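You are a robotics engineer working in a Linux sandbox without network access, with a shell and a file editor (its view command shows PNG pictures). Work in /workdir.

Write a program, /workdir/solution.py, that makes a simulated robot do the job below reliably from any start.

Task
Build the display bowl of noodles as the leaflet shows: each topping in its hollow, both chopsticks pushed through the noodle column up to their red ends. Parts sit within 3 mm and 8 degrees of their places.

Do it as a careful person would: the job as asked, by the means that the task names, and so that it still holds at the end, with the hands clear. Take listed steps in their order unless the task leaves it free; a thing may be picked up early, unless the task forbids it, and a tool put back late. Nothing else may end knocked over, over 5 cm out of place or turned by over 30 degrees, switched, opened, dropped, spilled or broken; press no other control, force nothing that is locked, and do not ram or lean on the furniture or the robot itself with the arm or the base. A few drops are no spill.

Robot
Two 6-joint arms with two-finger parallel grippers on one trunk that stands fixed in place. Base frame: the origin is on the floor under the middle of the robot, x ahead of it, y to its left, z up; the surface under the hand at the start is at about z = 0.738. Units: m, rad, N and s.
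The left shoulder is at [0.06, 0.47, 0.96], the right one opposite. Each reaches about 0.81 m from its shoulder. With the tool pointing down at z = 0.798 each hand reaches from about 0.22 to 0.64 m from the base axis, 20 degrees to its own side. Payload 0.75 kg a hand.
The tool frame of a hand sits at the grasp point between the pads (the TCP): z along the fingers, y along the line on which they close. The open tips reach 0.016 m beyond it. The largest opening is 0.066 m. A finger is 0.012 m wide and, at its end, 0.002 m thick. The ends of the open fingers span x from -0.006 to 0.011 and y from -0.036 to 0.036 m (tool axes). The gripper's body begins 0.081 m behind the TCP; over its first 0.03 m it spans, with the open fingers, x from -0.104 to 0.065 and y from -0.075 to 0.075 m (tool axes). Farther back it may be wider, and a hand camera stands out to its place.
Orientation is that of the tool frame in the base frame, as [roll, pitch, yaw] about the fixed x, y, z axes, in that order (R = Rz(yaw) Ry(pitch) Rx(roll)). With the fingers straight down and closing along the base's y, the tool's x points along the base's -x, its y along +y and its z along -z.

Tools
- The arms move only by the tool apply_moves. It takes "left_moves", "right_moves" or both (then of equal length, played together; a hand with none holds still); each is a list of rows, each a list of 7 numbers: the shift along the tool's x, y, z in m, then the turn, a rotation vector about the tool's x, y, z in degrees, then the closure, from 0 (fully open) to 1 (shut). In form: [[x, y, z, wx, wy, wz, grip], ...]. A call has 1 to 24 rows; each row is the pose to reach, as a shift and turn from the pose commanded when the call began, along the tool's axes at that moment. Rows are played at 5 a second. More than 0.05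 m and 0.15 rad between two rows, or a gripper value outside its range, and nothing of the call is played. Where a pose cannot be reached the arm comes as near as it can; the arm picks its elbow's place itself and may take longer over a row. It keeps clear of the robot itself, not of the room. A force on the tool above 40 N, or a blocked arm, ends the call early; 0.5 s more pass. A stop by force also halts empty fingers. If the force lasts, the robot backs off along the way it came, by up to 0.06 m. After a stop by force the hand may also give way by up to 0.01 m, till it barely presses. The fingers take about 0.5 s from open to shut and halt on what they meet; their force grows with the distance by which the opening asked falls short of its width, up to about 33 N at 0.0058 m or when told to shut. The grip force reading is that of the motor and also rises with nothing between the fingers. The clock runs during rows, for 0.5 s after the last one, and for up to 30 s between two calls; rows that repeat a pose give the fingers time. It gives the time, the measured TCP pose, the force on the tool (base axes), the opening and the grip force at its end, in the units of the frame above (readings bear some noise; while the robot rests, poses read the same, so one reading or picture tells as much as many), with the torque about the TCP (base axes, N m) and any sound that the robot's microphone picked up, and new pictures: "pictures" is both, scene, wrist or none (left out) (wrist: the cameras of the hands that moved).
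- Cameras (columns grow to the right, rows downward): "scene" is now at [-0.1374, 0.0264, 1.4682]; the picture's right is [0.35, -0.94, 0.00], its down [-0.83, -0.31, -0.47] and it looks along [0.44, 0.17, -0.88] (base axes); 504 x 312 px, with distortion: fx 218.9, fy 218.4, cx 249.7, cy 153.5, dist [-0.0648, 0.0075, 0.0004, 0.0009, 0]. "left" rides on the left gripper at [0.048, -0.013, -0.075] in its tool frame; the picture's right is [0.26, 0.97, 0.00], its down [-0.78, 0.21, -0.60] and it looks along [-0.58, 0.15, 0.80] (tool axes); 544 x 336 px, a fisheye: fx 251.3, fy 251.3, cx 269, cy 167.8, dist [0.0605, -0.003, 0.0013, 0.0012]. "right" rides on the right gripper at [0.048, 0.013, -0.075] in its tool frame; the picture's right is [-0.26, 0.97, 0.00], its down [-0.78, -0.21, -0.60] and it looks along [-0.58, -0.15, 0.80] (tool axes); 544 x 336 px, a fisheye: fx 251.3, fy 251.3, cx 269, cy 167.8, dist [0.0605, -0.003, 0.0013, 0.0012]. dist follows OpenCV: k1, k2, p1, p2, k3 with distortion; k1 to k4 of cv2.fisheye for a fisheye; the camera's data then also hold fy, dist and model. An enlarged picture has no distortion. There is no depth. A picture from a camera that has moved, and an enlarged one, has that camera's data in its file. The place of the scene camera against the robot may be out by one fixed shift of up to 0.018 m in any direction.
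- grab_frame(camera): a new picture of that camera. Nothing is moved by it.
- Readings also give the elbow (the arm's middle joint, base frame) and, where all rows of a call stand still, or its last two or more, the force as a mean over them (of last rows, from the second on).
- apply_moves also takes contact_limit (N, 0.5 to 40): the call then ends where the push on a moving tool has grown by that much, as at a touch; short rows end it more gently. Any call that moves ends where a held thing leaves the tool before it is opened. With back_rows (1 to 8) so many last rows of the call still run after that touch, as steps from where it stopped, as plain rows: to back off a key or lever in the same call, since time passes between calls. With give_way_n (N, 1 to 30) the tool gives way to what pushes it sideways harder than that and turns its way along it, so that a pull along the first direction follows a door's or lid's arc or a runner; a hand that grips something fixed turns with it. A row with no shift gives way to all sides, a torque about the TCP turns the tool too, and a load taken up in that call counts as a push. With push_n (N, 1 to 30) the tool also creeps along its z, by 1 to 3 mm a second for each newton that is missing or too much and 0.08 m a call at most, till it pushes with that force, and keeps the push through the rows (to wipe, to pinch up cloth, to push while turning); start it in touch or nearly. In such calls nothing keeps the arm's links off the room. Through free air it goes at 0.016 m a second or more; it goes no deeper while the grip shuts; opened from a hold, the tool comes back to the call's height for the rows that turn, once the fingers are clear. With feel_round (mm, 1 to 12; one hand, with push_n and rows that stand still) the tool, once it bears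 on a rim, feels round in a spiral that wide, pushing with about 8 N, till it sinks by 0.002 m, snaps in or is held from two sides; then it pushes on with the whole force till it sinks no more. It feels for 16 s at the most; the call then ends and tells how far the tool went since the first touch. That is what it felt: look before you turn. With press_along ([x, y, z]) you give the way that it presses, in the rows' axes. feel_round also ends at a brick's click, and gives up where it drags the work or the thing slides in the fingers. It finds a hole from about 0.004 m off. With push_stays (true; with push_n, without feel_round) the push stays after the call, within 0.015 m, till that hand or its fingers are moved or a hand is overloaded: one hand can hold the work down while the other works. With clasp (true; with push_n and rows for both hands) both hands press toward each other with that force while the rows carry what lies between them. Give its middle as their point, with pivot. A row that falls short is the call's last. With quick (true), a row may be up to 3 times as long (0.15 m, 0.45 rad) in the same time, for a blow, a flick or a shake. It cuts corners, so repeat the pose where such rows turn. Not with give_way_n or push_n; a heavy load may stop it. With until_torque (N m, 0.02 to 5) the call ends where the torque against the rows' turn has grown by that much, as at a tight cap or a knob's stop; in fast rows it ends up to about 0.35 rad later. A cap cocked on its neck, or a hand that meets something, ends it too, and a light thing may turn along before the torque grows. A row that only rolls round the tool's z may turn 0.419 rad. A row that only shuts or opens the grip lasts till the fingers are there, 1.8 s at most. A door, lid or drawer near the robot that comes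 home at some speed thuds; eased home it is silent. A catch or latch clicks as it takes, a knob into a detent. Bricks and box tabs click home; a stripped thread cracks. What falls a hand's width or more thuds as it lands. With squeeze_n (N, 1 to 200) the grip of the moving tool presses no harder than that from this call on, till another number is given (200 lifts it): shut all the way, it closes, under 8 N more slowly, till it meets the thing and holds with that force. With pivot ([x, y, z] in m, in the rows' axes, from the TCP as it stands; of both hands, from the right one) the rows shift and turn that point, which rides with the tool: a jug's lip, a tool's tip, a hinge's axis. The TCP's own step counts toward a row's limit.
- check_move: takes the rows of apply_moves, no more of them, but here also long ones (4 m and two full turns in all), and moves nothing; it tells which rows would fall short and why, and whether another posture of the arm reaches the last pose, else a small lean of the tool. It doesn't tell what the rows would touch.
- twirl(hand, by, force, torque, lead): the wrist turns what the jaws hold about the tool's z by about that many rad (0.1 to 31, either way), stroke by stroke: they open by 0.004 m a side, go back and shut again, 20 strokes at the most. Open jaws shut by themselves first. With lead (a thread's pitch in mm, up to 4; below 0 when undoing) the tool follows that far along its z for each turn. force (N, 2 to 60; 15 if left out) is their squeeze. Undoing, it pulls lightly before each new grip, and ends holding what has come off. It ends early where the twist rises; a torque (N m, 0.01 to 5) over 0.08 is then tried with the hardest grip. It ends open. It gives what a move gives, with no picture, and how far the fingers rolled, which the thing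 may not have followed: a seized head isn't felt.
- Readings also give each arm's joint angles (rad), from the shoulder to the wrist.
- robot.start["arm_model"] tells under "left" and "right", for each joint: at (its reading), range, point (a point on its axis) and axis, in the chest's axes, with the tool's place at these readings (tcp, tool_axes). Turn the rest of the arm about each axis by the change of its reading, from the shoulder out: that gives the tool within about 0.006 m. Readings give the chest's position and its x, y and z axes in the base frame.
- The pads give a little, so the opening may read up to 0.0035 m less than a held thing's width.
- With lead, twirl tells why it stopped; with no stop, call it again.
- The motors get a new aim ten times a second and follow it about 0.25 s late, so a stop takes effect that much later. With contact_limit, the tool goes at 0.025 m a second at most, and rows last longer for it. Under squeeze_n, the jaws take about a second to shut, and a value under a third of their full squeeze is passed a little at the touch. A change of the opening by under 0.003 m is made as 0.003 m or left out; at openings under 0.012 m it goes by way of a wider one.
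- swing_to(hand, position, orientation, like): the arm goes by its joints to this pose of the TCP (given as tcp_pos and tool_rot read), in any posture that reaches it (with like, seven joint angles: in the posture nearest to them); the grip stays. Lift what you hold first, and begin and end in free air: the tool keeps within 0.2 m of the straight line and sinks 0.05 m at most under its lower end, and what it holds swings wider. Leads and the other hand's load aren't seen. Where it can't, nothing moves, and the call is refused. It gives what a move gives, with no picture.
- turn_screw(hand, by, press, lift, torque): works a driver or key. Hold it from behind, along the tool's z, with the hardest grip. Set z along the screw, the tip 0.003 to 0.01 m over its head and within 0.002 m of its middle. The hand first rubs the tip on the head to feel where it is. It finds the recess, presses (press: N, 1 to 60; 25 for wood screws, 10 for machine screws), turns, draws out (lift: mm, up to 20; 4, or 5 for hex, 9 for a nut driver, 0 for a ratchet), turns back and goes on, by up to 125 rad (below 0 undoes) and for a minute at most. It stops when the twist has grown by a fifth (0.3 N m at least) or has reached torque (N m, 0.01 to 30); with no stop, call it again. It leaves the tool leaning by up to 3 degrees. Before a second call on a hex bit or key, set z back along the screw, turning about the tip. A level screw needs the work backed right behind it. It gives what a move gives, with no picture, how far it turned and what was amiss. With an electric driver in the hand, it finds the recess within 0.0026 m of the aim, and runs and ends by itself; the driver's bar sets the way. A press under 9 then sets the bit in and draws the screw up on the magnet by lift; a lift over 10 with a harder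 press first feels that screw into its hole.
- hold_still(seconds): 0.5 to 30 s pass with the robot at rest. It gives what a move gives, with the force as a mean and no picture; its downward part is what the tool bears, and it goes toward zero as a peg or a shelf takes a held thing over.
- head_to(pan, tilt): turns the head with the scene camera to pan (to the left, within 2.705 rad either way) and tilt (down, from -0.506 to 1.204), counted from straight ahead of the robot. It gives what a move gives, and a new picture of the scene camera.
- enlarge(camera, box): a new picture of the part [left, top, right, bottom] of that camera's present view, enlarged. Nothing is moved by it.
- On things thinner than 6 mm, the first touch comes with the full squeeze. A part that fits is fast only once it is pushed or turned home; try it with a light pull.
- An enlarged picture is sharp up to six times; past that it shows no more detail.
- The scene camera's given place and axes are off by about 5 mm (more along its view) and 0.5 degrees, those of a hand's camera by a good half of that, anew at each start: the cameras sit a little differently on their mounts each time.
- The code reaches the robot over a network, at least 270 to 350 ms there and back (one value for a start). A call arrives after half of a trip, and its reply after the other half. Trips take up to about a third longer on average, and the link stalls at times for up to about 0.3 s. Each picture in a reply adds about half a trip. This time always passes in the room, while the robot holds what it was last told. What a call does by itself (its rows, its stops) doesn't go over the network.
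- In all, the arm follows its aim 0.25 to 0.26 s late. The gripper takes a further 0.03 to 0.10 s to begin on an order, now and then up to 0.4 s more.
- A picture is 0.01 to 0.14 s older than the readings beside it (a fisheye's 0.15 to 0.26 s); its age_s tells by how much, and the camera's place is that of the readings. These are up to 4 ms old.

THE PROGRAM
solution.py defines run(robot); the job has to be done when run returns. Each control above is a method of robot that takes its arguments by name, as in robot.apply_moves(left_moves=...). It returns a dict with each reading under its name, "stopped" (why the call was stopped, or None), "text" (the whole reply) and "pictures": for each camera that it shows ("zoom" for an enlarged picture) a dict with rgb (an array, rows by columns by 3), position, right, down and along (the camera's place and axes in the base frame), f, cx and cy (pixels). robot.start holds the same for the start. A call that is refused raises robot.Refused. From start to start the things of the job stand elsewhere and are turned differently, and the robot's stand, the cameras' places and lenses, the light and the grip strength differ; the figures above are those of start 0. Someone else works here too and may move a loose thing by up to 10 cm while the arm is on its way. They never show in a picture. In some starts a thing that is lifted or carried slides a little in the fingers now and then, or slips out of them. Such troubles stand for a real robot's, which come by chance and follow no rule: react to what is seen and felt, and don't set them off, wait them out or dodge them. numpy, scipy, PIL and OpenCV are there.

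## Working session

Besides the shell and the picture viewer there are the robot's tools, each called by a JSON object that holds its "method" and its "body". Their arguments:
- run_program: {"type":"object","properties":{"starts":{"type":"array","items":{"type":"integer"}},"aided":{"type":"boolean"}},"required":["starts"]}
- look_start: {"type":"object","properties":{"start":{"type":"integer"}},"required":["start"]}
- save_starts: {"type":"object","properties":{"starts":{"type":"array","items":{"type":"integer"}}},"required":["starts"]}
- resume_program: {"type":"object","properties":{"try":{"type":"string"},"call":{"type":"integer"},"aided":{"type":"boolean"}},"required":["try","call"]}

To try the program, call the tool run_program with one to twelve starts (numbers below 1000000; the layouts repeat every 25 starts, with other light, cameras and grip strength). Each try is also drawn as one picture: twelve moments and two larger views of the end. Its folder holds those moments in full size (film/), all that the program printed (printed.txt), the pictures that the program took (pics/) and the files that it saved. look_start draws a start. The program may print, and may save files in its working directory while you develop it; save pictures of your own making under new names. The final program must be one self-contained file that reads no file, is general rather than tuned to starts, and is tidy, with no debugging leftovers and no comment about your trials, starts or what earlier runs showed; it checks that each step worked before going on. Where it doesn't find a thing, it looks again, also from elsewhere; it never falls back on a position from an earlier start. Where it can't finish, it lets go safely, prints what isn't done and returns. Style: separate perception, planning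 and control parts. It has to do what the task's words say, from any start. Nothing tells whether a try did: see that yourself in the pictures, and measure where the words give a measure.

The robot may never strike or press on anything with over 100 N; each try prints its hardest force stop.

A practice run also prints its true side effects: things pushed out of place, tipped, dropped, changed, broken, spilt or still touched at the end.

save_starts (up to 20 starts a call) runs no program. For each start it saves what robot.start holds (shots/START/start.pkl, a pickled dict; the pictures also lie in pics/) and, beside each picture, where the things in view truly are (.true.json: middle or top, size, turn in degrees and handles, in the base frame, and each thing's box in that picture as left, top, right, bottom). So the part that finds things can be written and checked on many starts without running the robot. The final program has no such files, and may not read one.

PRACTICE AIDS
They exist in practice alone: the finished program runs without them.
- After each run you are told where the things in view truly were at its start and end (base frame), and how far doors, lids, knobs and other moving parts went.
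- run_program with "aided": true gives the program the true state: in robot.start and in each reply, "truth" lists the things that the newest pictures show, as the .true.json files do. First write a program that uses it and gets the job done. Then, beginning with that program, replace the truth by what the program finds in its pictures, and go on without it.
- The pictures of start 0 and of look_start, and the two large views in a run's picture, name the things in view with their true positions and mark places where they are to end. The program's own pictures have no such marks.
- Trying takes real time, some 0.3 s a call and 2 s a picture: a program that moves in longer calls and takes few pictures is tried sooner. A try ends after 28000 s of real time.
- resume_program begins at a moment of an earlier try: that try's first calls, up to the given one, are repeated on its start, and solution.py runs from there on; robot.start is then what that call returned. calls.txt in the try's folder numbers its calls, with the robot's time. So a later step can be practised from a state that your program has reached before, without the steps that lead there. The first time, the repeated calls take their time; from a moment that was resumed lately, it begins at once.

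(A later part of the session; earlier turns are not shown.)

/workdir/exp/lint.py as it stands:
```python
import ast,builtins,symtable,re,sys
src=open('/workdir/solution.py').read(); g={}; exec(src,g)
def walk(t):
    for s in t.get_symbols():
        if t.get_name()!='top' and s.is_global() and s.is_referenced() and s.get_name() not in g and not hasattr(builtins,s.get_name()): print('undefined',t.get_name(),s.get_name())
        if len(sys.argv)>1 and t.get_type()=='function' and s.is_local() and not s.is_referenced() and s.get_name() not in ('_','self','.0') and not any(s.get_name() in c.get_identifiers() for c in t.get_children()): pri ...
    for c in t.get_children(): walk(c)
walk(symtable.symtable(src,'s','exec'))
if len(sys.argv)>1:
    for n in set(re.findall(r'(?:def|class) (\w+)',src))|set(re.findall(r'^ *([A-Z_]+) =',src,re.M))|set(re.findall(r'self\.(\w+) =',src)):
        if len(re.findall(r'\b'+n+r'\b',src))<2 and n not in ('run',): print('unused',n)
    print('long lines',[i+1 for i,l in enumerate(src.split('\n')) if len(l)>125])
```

```bash
cd /workdir && wc -l src/*.py && cat build_exp.sh
```

```text
    28 src/00_head.py
   195 src/10_geometry.py
    53 src/15_shape.py
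   242 src/20_kit.py
    72 src/25_kinematics.py
    45 src/26_hand.py
    75 src/27_calibration.py
   135 src/28_scene.py
   124 src/30_view.py
   143 src/32_edges.py
   163 src/34_bowl.py
   223 src/36_table.py
   119 src/37_fallen.py
   251 src/38_eyes.py
   132 src/40_room.py
   236 src/42_transfers.py
    86 src/44_strokes.py
    47 src/46_entries.py
   161 src/50_arm.py
   387 src/55_hands.py
   139 src/60_job.py
    14 src/90_run.py
  3070 total
#!/bin/sh
cd /workdir; python3 - "$1" <<'PY'
import glob,sys
fs=sorted(glob.glob('src/[0-9]*.py'))+(['exp/dev.py','exp/%s.py'%sys.argv[1]] if sys.argv[1] else [])
open('solution.py','w').write('\n\n\n'.join(open(f).read().strip('\n') for f in fs)+'\n')
PY
python3 -c "exec(open('solution.py').read())"
python3 exp/lint.py
```

```bash
cd /workdir && cat src/28_scene.py src/37_fallen.py src/60_job.py src/90_run.py exp/dev.py exp/x4.py exp/drop.py exp/x8.py
```

```text
# ======================================================================================
# The scene as a model
# ======================================================================================

@dataclass(eq=False)
class Thing:
    kind: Kind
    pose: np.ndarray

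    @property
    def solids(self):
        return [(solid, self.pose) for solid in self.kind.shape.solids]

    @property
    def middle(self):
        return moved(self.pose, self.kind.shape.middle)

    @property
    def corners(self):
        return moved(self.pose, self.kind.shape.corners)

    @property
    def hover(self):
        """How far above their hold the fingertips are clear of the thing."""
        return max(40 * MM, np.ptp(self.corners[:, 2]) / 2 + 20 * MM)

    @property
    def leans(self):
        return length(lean_of(self.pose)) > 4 * DEG

    @property
    def level(self):
        """The table's axes at the thing's middle, in the thing's frame."""
        return inverse(self.pose) @ pose_of(self.middle)

    def turned(self, vector):
        """The thing's pose after a turn about its middle."""
        return pose_of(self.middle, turn(vector)) @ inverse(self.level)

    def distance(self, spots):
        """How far spots lie from the thing, as seen from above."""
        outline, spots = outline_around(self.corners), np.asarray(spots)[..., :2]
        sides, offsets = np.roll(outline, -1, 0) - outline, spots[..., None, :] - outline
        shares = np.clip((offsets * sides).sum(-1) / ((sides ** 2).sum(-1) + 1e-12), 0, 1)
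        return length(offsets - shares[..., None] * sides).min(-1) * (inside_by(outline, spots) < 0)


@dataclass
class Scene:
    """What is known of the table: its height, outline and colour, and what stands on it.

    unseen: spots that no picture has shown. doubtful: things that are still to be looked
    at from near. cleared: things that were suspected but not there. mishaps: the tool's
    poses at troubles. cramped: parts that no hand could take.
    """
    table: float
    bowl: np.ndarray
    top: np.ndarray = None
    tone: np.ndarray = None
    unseen: np.ndarray = None
    loose: list = field(default_factory=list)
    seated: dict = field(default_factory=dict)
    doubtful: list = field(default_factory=list)
    cleared: list = field(default_factory=list)
    mishaps: list = field(default_factory=list)
    cramped: list = field(default_factory=list)
    bowl_way: list = field(default_factory=list)

    def in_bowl(self):
        return [Thing(seat.kind, self.bowl @ pose) for seat, pose in self.seated.items()]

    def open_seats(self, kinds=KINDS):
        return [seat for seat in SEATS if seat.kind in kinds and seat not in self.seated]

    def due_seats(self):
        """The open seats of the leaflet's first unfinished step; of the column's holes, only the lower one."""
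        seats = next(filter(None, map(self.open_seats, STEPS)))
        return seats[:1] if seats[0].kind is CHOPSTICK else seats

    def strays(self):
        """The parts that lie in the bowl but not in their places."""
        return [thing for thing in self.loose if length((thing.middle - self.bowl[:3, 3])[:2]) < BOWL_RADIUS
                and thing.middle[2] > self.bowl[2, 3] - 3 * MM]

    def move_bowl(self, pose):
        pose = flat_pose(*pose[:2, 3], self.bowl[2, 3], yaw_of(pose))
        for thing in self.strays():
            thing.pose = pose @ inverse(self.bowl) @ thing.pose
        self.bowl = pose

    def host_of(self, seat):
        """The pose of what holds a seat, turned as the leaflet has it."""
        if seat.host is None:
            return self.bowl
        pose = self.seated.get(seat.host, seat.host.home)
        return self.bowl @ pose @ inverse(seat.host.turn_of(inverse(seat.host.home) @ pose))

    def solids(self, without=(), bowl=True):
        things = [thing for thing in self.loose if thing not in without] + self.in_bowl() * bowl
        return [(solid, self.bowl) for solid in BOWL_SOLIDS * bowl] + [each for thing in things for each in thing.solids]

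    def cover(self, view, more=()):
        """A test of which points of the bowl's surface a view does not show."""
        solids = self.solids(bowl=False) + [each for thing in self.in_bowl() + list(more) for each in thing.solids]
        hidden = in_the_way(solids, self.bowl[:3, 3], BOWL_RADIUS)
        return lambda _, points: hidden(view, points) | view.blocked(points)

    def screen(self, thing, reach=10 * MM):
        """A test of which points of a thing the other things hide from a view."""
        return in_the_way(self.solids([thing]), thing.middle, thing.kind.shape.radius + reach)

    def remoteness(self, spots):
        """From 0 to 1, how far spots lie from the last troubles."""
        distances = [length(spots[..., :2] - tool[:2, 3]) for tool in self.mishaps[-3:]] or [0 * spots[..., 0]]
        return np.clip(np.min(distances, 0) / 0.2 - 0.5, 0, 1)

    def missing(self, kind):
        """How many things of a kind are neither in the bowl nor known to be on the table."""
        return kind.count - sum(each.kind is kind for each in itertools.chain(self.loose, self.seated))


def in_the_way(solids, middle, radius):
    """A test of which points within a radius of a middle are hidden from a view by solids."""
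    middles = np.reshape([moved(pose, solid.middle) for solid, pose in solids], (-1, 3))
    spans = radius + np.array([solid.radius for solid, _ in solids])

    def hidden(view, points):
        way, offsets = unit(middle - view.eye), middles - view.eye
        mask = np.zeros(points.shape[:-1], bool)
        for index in np.flatnonzero((length(np.cross(offsets, way)) < spans) & ((middles - middle) @ way < spans)):
            solid, back = solids[index][0], inverse(solids[index][1])
            mask |= solid.hides(moved(back, view.eye), moved(back, points), 0.5 * MM)
        return mask

    return hidden
# ======================================================================================
# Perception: parts that have fallen, and may lie in any way
# ======================================================================================

def resting_poses(kind, step):
    """The poses in which a kind may lie on one of its faces at the origin, with its ends moved by a step."""
    sides = [heading(angle) * np.pi / 2 for angle in np.arange(0, 2 * np.pi / kind.turns - 0.01, np.pi / 2)]
    tilts = [np.zeros(3)] + sides * (kind is not CHOPSTICK) + [heading(0) * np.pi] * (kind in TOPPINGS)
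    poses = []
    for face in (lying(kind, tilt) for tilt in tilts):
        period = 2 * np.pi / (1, kind.looks, kind.turns)[round(face[2, 2])]
        count = max(1, round(period * length(moved(face, kind.shape.corners)[:, :2]).max() / step))
        poses += [flat_pose(0, 0, 0, k * period / count) @ face for k in range(count)]
    return poses


class Spotter(Finder):
    """Spots where a missing part may lie: where something shows that nothing known accounts for."""

    def __init__(self, chart, scene, noodles):
        super().__init__(chart, scene)
        eye = chart.view.eye
        surface = eye + (chart.points - eye) * (eye[2] - scene.bowl[2, 3]) / (eye[2] - scene.table)
        in_bowl = length(surface - scene.bowl[:3, 3]) < NOODLE_RADIUS
        self.floor = np.where(in_bowl, scene.bowl[2, 3] + 4 * MM, scene.table)
        bowl = [(solid, scene.bowl) for solid in BOWL_SOLIDS]
        in_bowl &= chart.valid & ~chart.shadow(bowl[1:], 2) & (not chart.from_near)
        self.known = chart.shadow(scene.solids(bowl=False), 2) & ~chart.shadow(bowl, 2) & chart.valid
        self.known |= chart.shadow([each for thing in scene.in_bowl() + scene.strays() for each in thing.solids], 2) & in_bowl
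        self.strange = (self.filled | in_bowl & noodles.covered(chart.view, scene.bowl, surface)) & ~self.known
        self.empty = (self.shown | in_bowl) & ~self.known & ~self.strange

    def signs_of(self, kind):
        """For each cell, how much it speaks for a kind lying there, from -1 to 1."""
        tone = tone_of(150 * cv2.GaussianBlur(self.colours, (0, 0), 2.0)) - tone_of(np.full(3, 150)) + self.scene.tone
        alike = tone_likeness(kind, tone)
        twins = self.chart.shadow([each for thing in self.scene.loose + self.scene.in_bowl() + self.scene.cleared
                                   if thing.kind is kind for each in thing.solids], 3)
        return (self.strange * (0.7 + 0.3 * alike) + self.known * 0.6 * alike) * ~(twins | self.behind) - self.empty

    def suspect(self, kind):
        """How likely the likeliest place of a kind is, and the thing as it would lie there."""
        signs, eye = self.signs_of(kind), self.chart.view.eye
        chosen = cv2.blur(signs, (5, 5))[::3, ::3] > 0.25
        spots, floors = self.chart.points[::3, ::3][chosen], self.floor[::3, ::3][chosen]
        found = [(0.0, None)]
        for pose in resting_poses(kind, 6 * MM) if len(spots) else []:
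            filling = moved(pose, kind.shape.filling)
            middle = filling.mean(0)
            around = at_height(grown(outline_around(moved(pose, kind.shape.corners)), 9 * MM), middle[2])
            shifts = eye + (spots - eye) * ((eye[2] - floors - middle[2]) / (eye[2] - self.scene.table))[:, None] - middle
            inner, outer = (signs.ravel()[self.cells(points, shifts)] for points in (filling, around))
            scores = inner.mean(1) - 0.7 * np.maximum(outer, 0).mean(1) - 0.25 * self.scene.remoteness(shifts)
            found.append((scores.max(), Thing(kind, shifted(pose, shifts[scores.argmax()]))))
        return max(found, key=lambda pair: pair[0])


def evidence(view, shape, fit, hidden):
    """How much of a view speaks for a fit: its support beyond chance times the length of its lines."""
    points, _ = shown_points(view, shape, fit.pose, hidden=hidden)
    if len(points) < 12:
        return 0.0
    gaps = length(np.diff(view.project(moved(fit.pose, points)), axis=0)) * view.pixel_size(fit.pose[:3, 3])
    return (fit.support - 0.35) * np.median(gaps) * len(gaps)


def fit_loosely(view, shape, poses, swivel, hidden):
    """The best fit near some poses, in a view whose camera may be a little off."""
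    shifts = shift_grid(4.2 * MM, 0.7 * MM, across_sight(view, moved(poses[0], shape.middle)))
    leeway = np.r_[np.full(3, 3 * MM), np.full(3, swivel)]
    return search_edges([view], shape, poses, shifts, 0.6 * MM, leeway, hidden, pivot=pose_of(shape.middle))


def guess_fallen(view, suspect, twins, hidden):
    """Two poses, one flat on a face and one leaning, in which a view may show a suspected part."""
    def likeliest(poses, reach, blur, count):
        shifts = shift_grid(reach, 1.3 * blur, across_sight(view, suspect.middle))
        scores = np.array([edge_scores(view, shape, pose, shifts, blur) for pose in poses])
        for twin in twins:
            scores *= [length(moved(pose, shape.middle) + shifts - twin.middle) > 10 * MM for pose in poses]
        return [shifted(poses[k], shifts[scores[k].argmax()]) for k in np.argsort(-scores.max(1))[:count]]

    def varied(poses, by, count):
        return poses + [shifted(turned_in_place(kind, pose, step[:3] * np.minimum(by / levers, 0.35)), sight * step[3] * 5 * MM)
                        for pose in poses for step in dice.normal(size=(count, 4))]

    def best(poses, swivel):
        fits = [fit_loosely(view, shape, [pose], swivel, hidden) for pose in poses]
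        return max(fits, key=lambda fit: evidence(view, shape, fit, hidden)).pose

    kind, shape, dice = suspect.kind, suspect.kind.shape, np.random.default_rng(0)
    levers = length(np.cross((shape.corners - shape.middle)[:, None], np.eye(3))).max(0)
    sight = unit(suspect.middle - view.eye)
    flat = [shifted(pose, np.r_[suspect.middle[:2], suspect.corners[:, 2].min()]) for pose in resting_poses(kind, 2.5 * MM)]
    askew = likeliest(varied(flat[::2], 20 * MM, 2400 // len(flat)), 32 * MM, 1.6 * MM, 24)
    askew = [likeliest(varied([pose], 3 * MM, 20), 4 * MM, 1.0 * MM, 1)[0] for pose in askew]
    return best(likeliest(flat, 32 * MM, 1.1 * MM, 10), 1 * DEG), best(likeliest(askew, 2 * MM, 0.8 * MM, 10), 8 * DEG)


def ways_up(kind):
    """For each way up in which a part takes up nearly the same space, the turns in place that lead there."""
    size = np.ptp(kind.shape.corners, axis=0)
    tilts = [turn(tilt) for tilt in [np.zeros(3), heading(0) * np.pi, *at_height(ring(np.pi / 2, 4), 0)]]
    yaws = np.arange(0, 2 * np.pi / kind.looks - 0.01, np.pi / 16 if kind.grips == ALL_FLATS else 2 * np.pi / max(kind.turns, 2))
    return [turn_vector(tilt @ about(2, yaws)) for tilt in tilts if np.abs(np.abs(tilt) @ size - size).max() < 2.5 * MM]


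def find_fallen(views, suspect, scene):
    """The fit of a part that lies in any way near where it is suspected, from views of several sides."""
    kind, hidden, found = suspect.kind, scene.screen(suspect, 40 * MM), []
    twins = [thing for thing in scene.loose + scene.in_bowl() if thing.kind is kind and thing is not suspect]
    for guesses in [guess_fallen(view, suspect, twins, hidden) for view in views]:
        for (guess, odds), turns in itertools.product(zip(guesses, (1.0, 0.85)), ways_up(kind)):
            poses = [turned_in_place(kind, guess, each) for each in turns]
            fits = [fit_loosely(view, kind.shape, poses, 1 * DEG, hidden) for view in views]
            weights = [evidence(view, kind.shape, fit, hidden) for view, fit in zip(views, fits)]
            support = np.mean([fit.support for fit, weight in zip(fits, weights) if weight] or [0])
            found.append((odds * sum(weights), Fit(fits[np.argmax(weights)].pose, support)))
    return max(found, key=lambda pair: pair[0])[1]
# ======================================================================================
# The job
# ======================================================================================

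class Job:
    """Goes through the leaflet's steps, and sorts out what goes wrong on the way."""
    PATIENCE = 6

    def __init__(self, robot):
        self.hands = Hands(robot)
        self.scene = self.hands.scene
        self.in_doubt = True
        self.charts = []
        self.bowl_brought_to = None

    def planner(self):
        return Planner(self.scene, self.hands.models)

    def build(self):
        for side in SIDES:
            self.persist(self.hands.calibrate, side)
        for _ in range(3 * len(SEATS)):
            if self.persist(self.advance):
                return
        raise Trouble('the parts do not stay in their places')

    def persist(self, action, *arguments):
        """Tries an action until it works, and takes stock after each trouble."""
        for left in reversed(range(self.PATIENCE)):
            try:
                if self.in_doubt:
                    self.take_stock()
                return action(*arguments)
            except Trouble as trouble:
                if not left:
                    raise
                print(f'Looking again: {trouble}.')
< truncated lines 292-332 >
... = hands.inspect(next_unseen(scene))
            else:
                break
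        self.charts = []

    def take_stray(self):
        """Takes a part that lies astray in the bowl to its place, or else out; tells whether it did."""
        for thing in self.scene.strays():
            seats = [seat for seat in self.scene.due_seats() if seat.kind is thing.kind]
            for way in self.planner().transfers(thing, seats)[:1]:
                self.move(way, seats)
                return True
        return False

    def bring_bowl(self):
        """Clears a part from the bowl's way, or else draws the bowl a stroke nearer; tells whether it did either."""
        scene, hands = self.scene, self.hands
        goal = bowl_goal(scene)
        if bowl_misses(scene.bowl, goal) < 1:
            return False
        scene.bowl_way = list(np.linspace(scene.bowl[:2, 3], goal, 5))
        for thing in in_bowls_way(scene, goal):
            for way in self.planner().transfers(thing, [])[:1]:
                self.move(way, [])
                return True
        scene.bowl_way = []
        stroke = next_stroke(scene, hands.models, goal)
        if stroke:
            hands.drag(stroke)
            hands.park()
            hands.head.find_bowl(scene)
        return stroke is not None

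    def fill(self, seat):
        scene = self.scene
        for _ in range(6):
            ways = self.planner().ways_to(seat)
            if not ways:
                scene.cramped, scene.cleared = [thing for thing in scene.loose if thing.kind is seat.kind], []
                self.bowl_brought_to = None
                raise Trouble(f'the {seat.kind.name} ' + ('cannot be taken as it lies' if scene.cramped else 'is not to be found'))
            self.move(min(ways, key=lambda way: way.cost), [seat])
            if seat in scene.seated:
                return
        raise Trouble(f'no hold of the {seat.kind.name} suits its place')

    def move(self, transfer, seats):
        """Carries out a transfer, which is planned anew once the hand has seen the part from near."""
        hands = self.hands
        hands.approach(transfer)
        ways = self.planner().transfers(transfer.thing, seats, [transfer.side])
        if not ways:
            raise Trouble(f'the {transfer.thing.kind.name} cannot be taken as it lies')
        back = inverse(hands.arm.tool)
        transfer = min(ways, key=lambda way: way.cost + length(turn_vector(back @ way.grasp)))
        hands.pick(transfer)
        if transfer.seat is None:
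            hands.put_down(transfer.goal)
        elif transfer.seat.kind is CHOPSTICK:
            hands.thread(transfer.seat)
        else:
            hands.insert(transfer.seat, transfer.goal)
def run(robot):
    job = None
    try:
        job = Job(robot)
        job.build()
        print('Done: all parts sit in their places.')
    except (Trouble, robot.Refused) as trouble:
        left = ', '.join(seat.kind.name for seat in (job.scene.open_seats() if job else SEATS))
        print(f'Stopped: {trouble}.')
        print(f'Not done: {left or "the last check"}.')
    finally:
        if job:
            with suppress(Trouble):
                job.hands.free()


import pickle, time, traceback, os
np.set_printoptions(precision=2, suppress=True, linewidth=170)
U6 = np.r_[[1e3] * 3, [1 / DEG] * 3]
ALL = {k.name: k for k in KINDS + (RACK, REST, LEAFLET)}


class Rec:
    def __init__(s, robot):
        s.r = robot; s.start = robot.start; s.Refused = robot.Refused; s.log = []; s.real = {}; s.n = 0; s.t = 0; s.truth = robot.start.get('truth', [])
    def __getattr__(s, n):
        def f(**k):
            s.n += 1; t0 = time.time(); r = getattr(s.r, n)(**k); e = s.real.setdefault(n + k.get('camera', ''), [0, 0]); e[0] += 1; e[1] += time.time() - t0; s.t = r.get('time', s.t)
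            if r.get('truth'): s.truth = r['truth']
            s.log.append((s.n, n, k, {a: b for a, b in r.items() if a not in ('pictures',)})); return r
        return f
    def save(s): pickle.dump(s.log, open('log.pkl', 'wb'))


class Pk(pickle.Pickler):
    def persistent_id(s, o):
        if isinstance(o, Kind): return ('kind', o.name)
        if isinstance(o, Seat): return ('seat', SEATS.index(o))
        if isinstance(o, Rec): return ('robot', 0)
        if isinstance(o, type) and o.__module__ == Kind.__module__: return ('class', o.__name__)


def dump(o, path):
    with open(path, 'wb') as f: Pk(f).dump(o)


def undump(path, robot=None):
    class Un(pickle.Unpickler):
        def persistent_load(s, p): return {'kind': lambda: ALL[p[1]], 'seat': lambda: SEATS[p[1]], 'robot': lambda: robot, 'class': lambda: globals()[p[1]]}[p[0]]()
    return Un(open(path, 'rb')).load()


REC = [None]
def snap(job, *more):
    dump((REC[0].n, job, more), f'snap{REC[0].n}.pkl')


def drawn(view, items, name):
    im = np.ascontiguousarray(view.rgb[..., ::-1]).clip(0, 255).astype(np.uint8)
    for shape, pose in items:
        for p in view.project(moved(pose, shown_points(view, shape, pose, 200 if shape is not BOWL else 600)[0])):
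            cv2.circle(im, (int(round(p[0])), int(round(p[1]))), 1, (255, 255, 0), -1)
    cv2.imwrite(f'v{REC[0].n:04d}_{name}.jpg', im)


def spy(cls, name, after):
    old = getattr(cls, name)
    def new(self, *a, **k):
        r = old(self, *a, **k); after(r, self, *a, **k); return r
    setattr(cls, name, new)


def _light(view):
    v = View.__new__(View); v.__dict__.update(view.__dict__); v._smooth = {}; v._edges = {}; return v


def say(*a): print(f'[{REC[0].n}]', *a)
def keep(name, *o): dump(o, f'd{REC[0].n:04d}_{name}.pkl')
def r1(v): return '(' + ' '.join(f'{x:.1f}' for x in v) + ')'
def _standing(r, eye, view, thing, scene, reach):
    say(f'  standing {thing.kind.name} {r.support:.2f}', r1(step_between(thing.pose, r.pose) * U6)); drawn(view, [(thing.kind.shape, r.pose)], 'stand')
    keep('stand', _light(view), thing, scene, reach)
def _held(r, eye, views, kind, pose, reach, hidden=None):
    say(f'  held {r.support:.2f}', r1(step_between(pose, r.pose) * U6), 'sd', r1(np.sqrt(np.diag(r.spread)) * U6))
    for k, view in enumerate(views): drawn(view, [(kind.shape, r.pose)], f'held{k}')
    keep('held', [_light(v) for v in views], kind, pose, reach, eye.arm.tool)
def _bowl(r, eye, view, noodles, scene, reach, held=(), level=False):
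    say('  bowl', r and (r.support, r1(step_between(scene.bowl, r.pose) * U6)))
    if not r or r.support < 20: drawn(view, [(BOWL, r.pose if r else scene.bowl)], 'bowl'); keep('bowl', _light(view), scene, reach, held)
_fs, _fa = find_seated, find_askew
def find_seated(views, seat, home, hidden):
    r = _fs(views, seat, home, hidden); say(f'  seated {seat.kind.name} {r.support:.2f}', r1(step_between(home, r.pose) * U6))
    for k, view in enumerate(views): drawn(view, [(seat.kind.shape, r.pose)], f'seated{k}')
    keep('seated', [_light(v) for v in views], seat, home); return r
def find_askew(views, thing, hidden):
    r = _fa(views, thing, hidden); say(f'  askew {r.support:.2f}', r1(step_between(thing.pose, r.pose) * U6)); return r
spy(HandEye, 'find_standing', _standing); spy(HandEye, 'find_held', _held); spy(HandEye, 'find_bowl', _bowl)
spy(HandEye, 'find_fingers', lambda r, eye: say('  fingers', r, eye.arm.model.mount[:3, 3] * 1e3))
spy(Head, 'find_bowl', lambda r, h, sc, *a: say('  head bowl', sc.bowl[:2, 3] * 1e3, round(yaw_of(sc.bowl) / DEG, 1)))
spy(Hands, 'pick', lambda r, h, t: say('  picked', t.thing.kind.name, f'w {h.arm.opening * 1e3:.1f} cost {t.cost:.1f} pitch {np.arcsin(t.hold.tool[2, 0]) / DEG:.0f} bank {np.arcsin(t.bank[2, 1]) / DEG:.0f}', t.seat and SEATS.index(t.seat)))
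spy(Hands, 'enter', lambda r, h, seat, mouth, k: say('  enter', k, r, r1(step_between(mouth, h.part) * U6), h.arm.reply[h.side + '_force']))
def _hole(r, h, s):
    home, column = r; m = inverse(column @ s.mouth) @ h.part; d = s.depth_of(inverse(column) @ h.part); p = np.array([-s.depth + max(d - .018, 0), 0, 0])
    say(f'  HOLE depth {d * 1e3:.1f} off', r1(moved(m, p)[1:] * 1e3), 'angles', r1(turn_vector(m) / DEG), 'lag', r1(step_between(h.arm.model.tool(h.arm.wish) @ h.held.pose, h.part) * U6))
spy(Hands, 'look_at_hole', _hole)
def _watch(r, h, s):
    say('  column', r1(h.scene.bowl[:2, 3] * 1e3), r1(step_between(h.scene.bowl @ SOCKET.home, r[1]) * U6), h.arm.reply[h.side + '_force'])
    drawn(r[0], [(COLUMN.shape, r[1])] + ([(CHOPSTICK.shape, h.part)] if h.held else []), 'column'); keep('column', _light(r[0]), h.scene, h.held and h.part)
spy(Hands, 'watch_column', _watch)
_ft = find_threaded
def find_threaded(view, scene, home):
    r = _ft(view, scene, home); say(f'  threaded {r.support:.2f}', r1(step_between(home, r.pose) * U6)); drawn(view, [(CHOPSTICK.shape, r.pose)], 'threaded'); return r
spy(Arm, 'play', lambda r, arm, *a, **k: r and say('  CUT', r))
_update = update_scene
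def update_scene(scene, chart, **k):
    keep('chart', _light(chart.view), scene); _update(scene, chart, **k); say('  missing', [k.name for k in TONES if scene.missing(k)], len(scene.unseen))
    drawn(chart.view, [(t.kind.shape, t.pose) for t in scene.loose], 'chart')


def before(cls, name, first):
    old = getattr(cls, name)
    def new(self, *a, **k):
        first(self, *a, **k); return old(self, *a, **k)
    setattr(cls, name, new)


def _move(job, t, seats):
    say('MOVE', t.thing.kind.name, t.side, r1(t.thing.pose[:2, 3] * 1e3), [SEATS.index(s) for s in seats], f't={REC[0].t}'); snap(job, t, seats)
before(Job, 'move', _move)
before(Job, 'take_stock', lambda job: snap(job))
before(Hands, 'inspect', lambda h, t: say('INSPECT', t))
before(Hands, 'drag', lambda h, s: say('DRAG', s.side, s.poses[-1][:2, 3] * 1e3, round(yaw_of(s.poses[-1]) / DEG, 1)))
before(Hands, 'let_go', lambda h: say('  let go', r1((inverse(h.scene.bowl) @ h.part)[:3, 3] * 1e3), h.arm.reply[h.side + '_force']))


final_run = run
def run(robot):
    import sys, contextlib
    REC[0] = r = Rec(robot); t0 = time.time()
    with open('trace.txt', 'w') as f, contextlib.redirect_stdout(f):
        try: experiment(r)
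        except Exception: traceback.print_exc(-3, file=f, chain=False)
        finally: r.save(); print('real', {k: (v[0], round(v[1])) for k, v in r.real.items()}, 'cpu', round(time.process_time()))
    print(''.join([l[:110].rstrip() + '; ' for l in open('trace.txt') if l.startswith(('Looking', 'Stopped', 'Traceback', 'Not done', 'Done'))][-6:]), f'calls {r.n} t {r.t} real {time.time() - t0:.0f}')
spy(Hands, 'feel_edge', lambda r, h, m: say('  edge', r1((r - m)[:3, 3] * 1e3)))
def experiment(robot):
    final_run(robot)
_play0 = Arm.play
def _dropping(self, aims):
    k = getattr(self, 'drop', None)
    if k is None or len(aims) < 5: return _play0(self, aims)
    self.drop = None
    k = min(k if k >= 1 else int(round(k * len(aims))), len(aims) - 1)
    aims = (list(aims) + [aims[-1]])[:k + 2]
    rows = self.rows(np.array(aims))
    for row in rows[k:]: row[6] = float(max(0, 1 - max(self.opening + 0.010, 0.016) / FULL_OPENING))
    self.read(self.robot.apply_moves(**{self.side + '_moves': rows}, pictures='none')); self.aim = aims[-1]
    say('  DROPPED row', k, r1(self.tool[:3, 3] * 1e3))
    _play0(self, [self.aim] * 3)
    self.wish = self.joints
    return 'injected: the held thing left the tool'
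Arm.play = _dropping
exec(open('/workdir/exp/drop.py').read())
NAMES = {FISH: 'fish', BAMBOO: 'bamboo', EGG: 'egg', PORK: 'pork', CORN: 'corn', ONION: 'onion', MUSHROOM: 'mushroom', BUTTER: 'butter', SEAWEED: 'seaweed sheet', COLUMN: 'column', CHOPSTICK: 'chopstick'}
def experiment(robot):
    rng = np.random.default_rng(int(robot.start['left_tcp_pos'][0] * 1e4))
    job = Job(robot); h = job.hands; scene = job.scene
    for side in SIDES: job.persist(h.calibrate, side)
    job.persist(job.search, KINDS)
    while job.persist(job.bring_bowl): pass
    def sweep():
        n0 = len(robot.log); whole = h.head.whole(); bv = h.head.find_bowl(scene, whole); view = h.head.table_view(whole, scene.table)
        tr = {(t['name'], tuple(t['centre'])): t for e in robot.log[n0:] for t in e[3].get('truth', []) if 'centre' in t}
        return bv, view, tr
    h.park(); _, _, known = sweep()
    off = scene.bowl[:3, 3] - UP * 0.0288 - next(t['centre'] for t in known.values() if 'bowl' in t['name'])
    say('offset', off * 1e3, sorted({k[0] for k in known}))
    skipped = []
    for kinds in STEPS:
        for seat in scene.open_seats(kinds):
            kind = seat.kind
            drop = rng.random() < (0.35 if kind in TOPPINGS[:-1] else 0.7 if kind is SEAWEED else 1)
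            for attempt in range(2):
                ways = [w for w in job.planner().ways_to(seat) if w.thing not in skipped]
                if not ways: say('NO WAY', kind.name); break
                t = min(ways, key=lambda w: w.cost)
                _pick = h.pick
                def pick(tr):
                    _pick(tr)
                    if drop: h.arm.drop = int(rng.integers(2, 6)) if rng.random() < 0.6 else rng.uniform(0.3, 0.99)
                Hands_pick = pick
                try:
                    h.approach(t); t = job.planner().transfers(t.thing, [seat], [t.side])[0]; pick(t)
                    if t.seat is None: h.put_down(t.goal); continue
                    h.thread(seat) if kind is CHOPSTICK else h.insert(seat, t.goal)
                    break
                except (Trouble, IndexError) as e:
                    say('TROUBLE', e); h.arm.drop = None
                    last = h.held and h.part
                    h.free()
                    if 'left the tool' not in str(e): break
                    bv, view, tr = sweep()
                    old = [th.middle - off for th in scene.loose + scene.in_bowl() if th.kind is kind]
                    new = [v for k, v in tr.items() if NAMES[kind] in k[0] and 'rest' not in k[0] and k not in known and all(length(o - v['centre']) > 0.012 for o in old)]
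                    known = tr
                    say('FELL', kind.name, new)
                    views = []
                    if new:
                        target = np.array(new[0]['centre']) + off
                        if h.look_over(target):
                            for k in range(2):
                                if k: h.travel(second_viewpoint(h.arm.model, table_relief(scene, 25 * MM), h.arm.tool, target), 20 * MM)
                                views.append(h.eye.look(target + box_corners(*np.outer([-1, 1], [kind.shape.radius + 0.03] * 2 + [0.01]))))
                    keep('fell', kind, new, off, last, _light(bv), _light(view), [_light(v) for v in views], scene, h.head.noodles, h.models, [scene.loose.index(s) for s in skipped])
                    if new:
                        d = new[0]; tilt = d.get('tilt', 0) * DEG
                        pose = pose_of(target, about(2, d['yaw'] * DEG) @ about(0, tilt)) @ pose_of(-kind.shape.middle)
                        skipped.append(Thing(kind, pose)); scene.loose.append(skipped[-1])
                    break
    print('Done')
```

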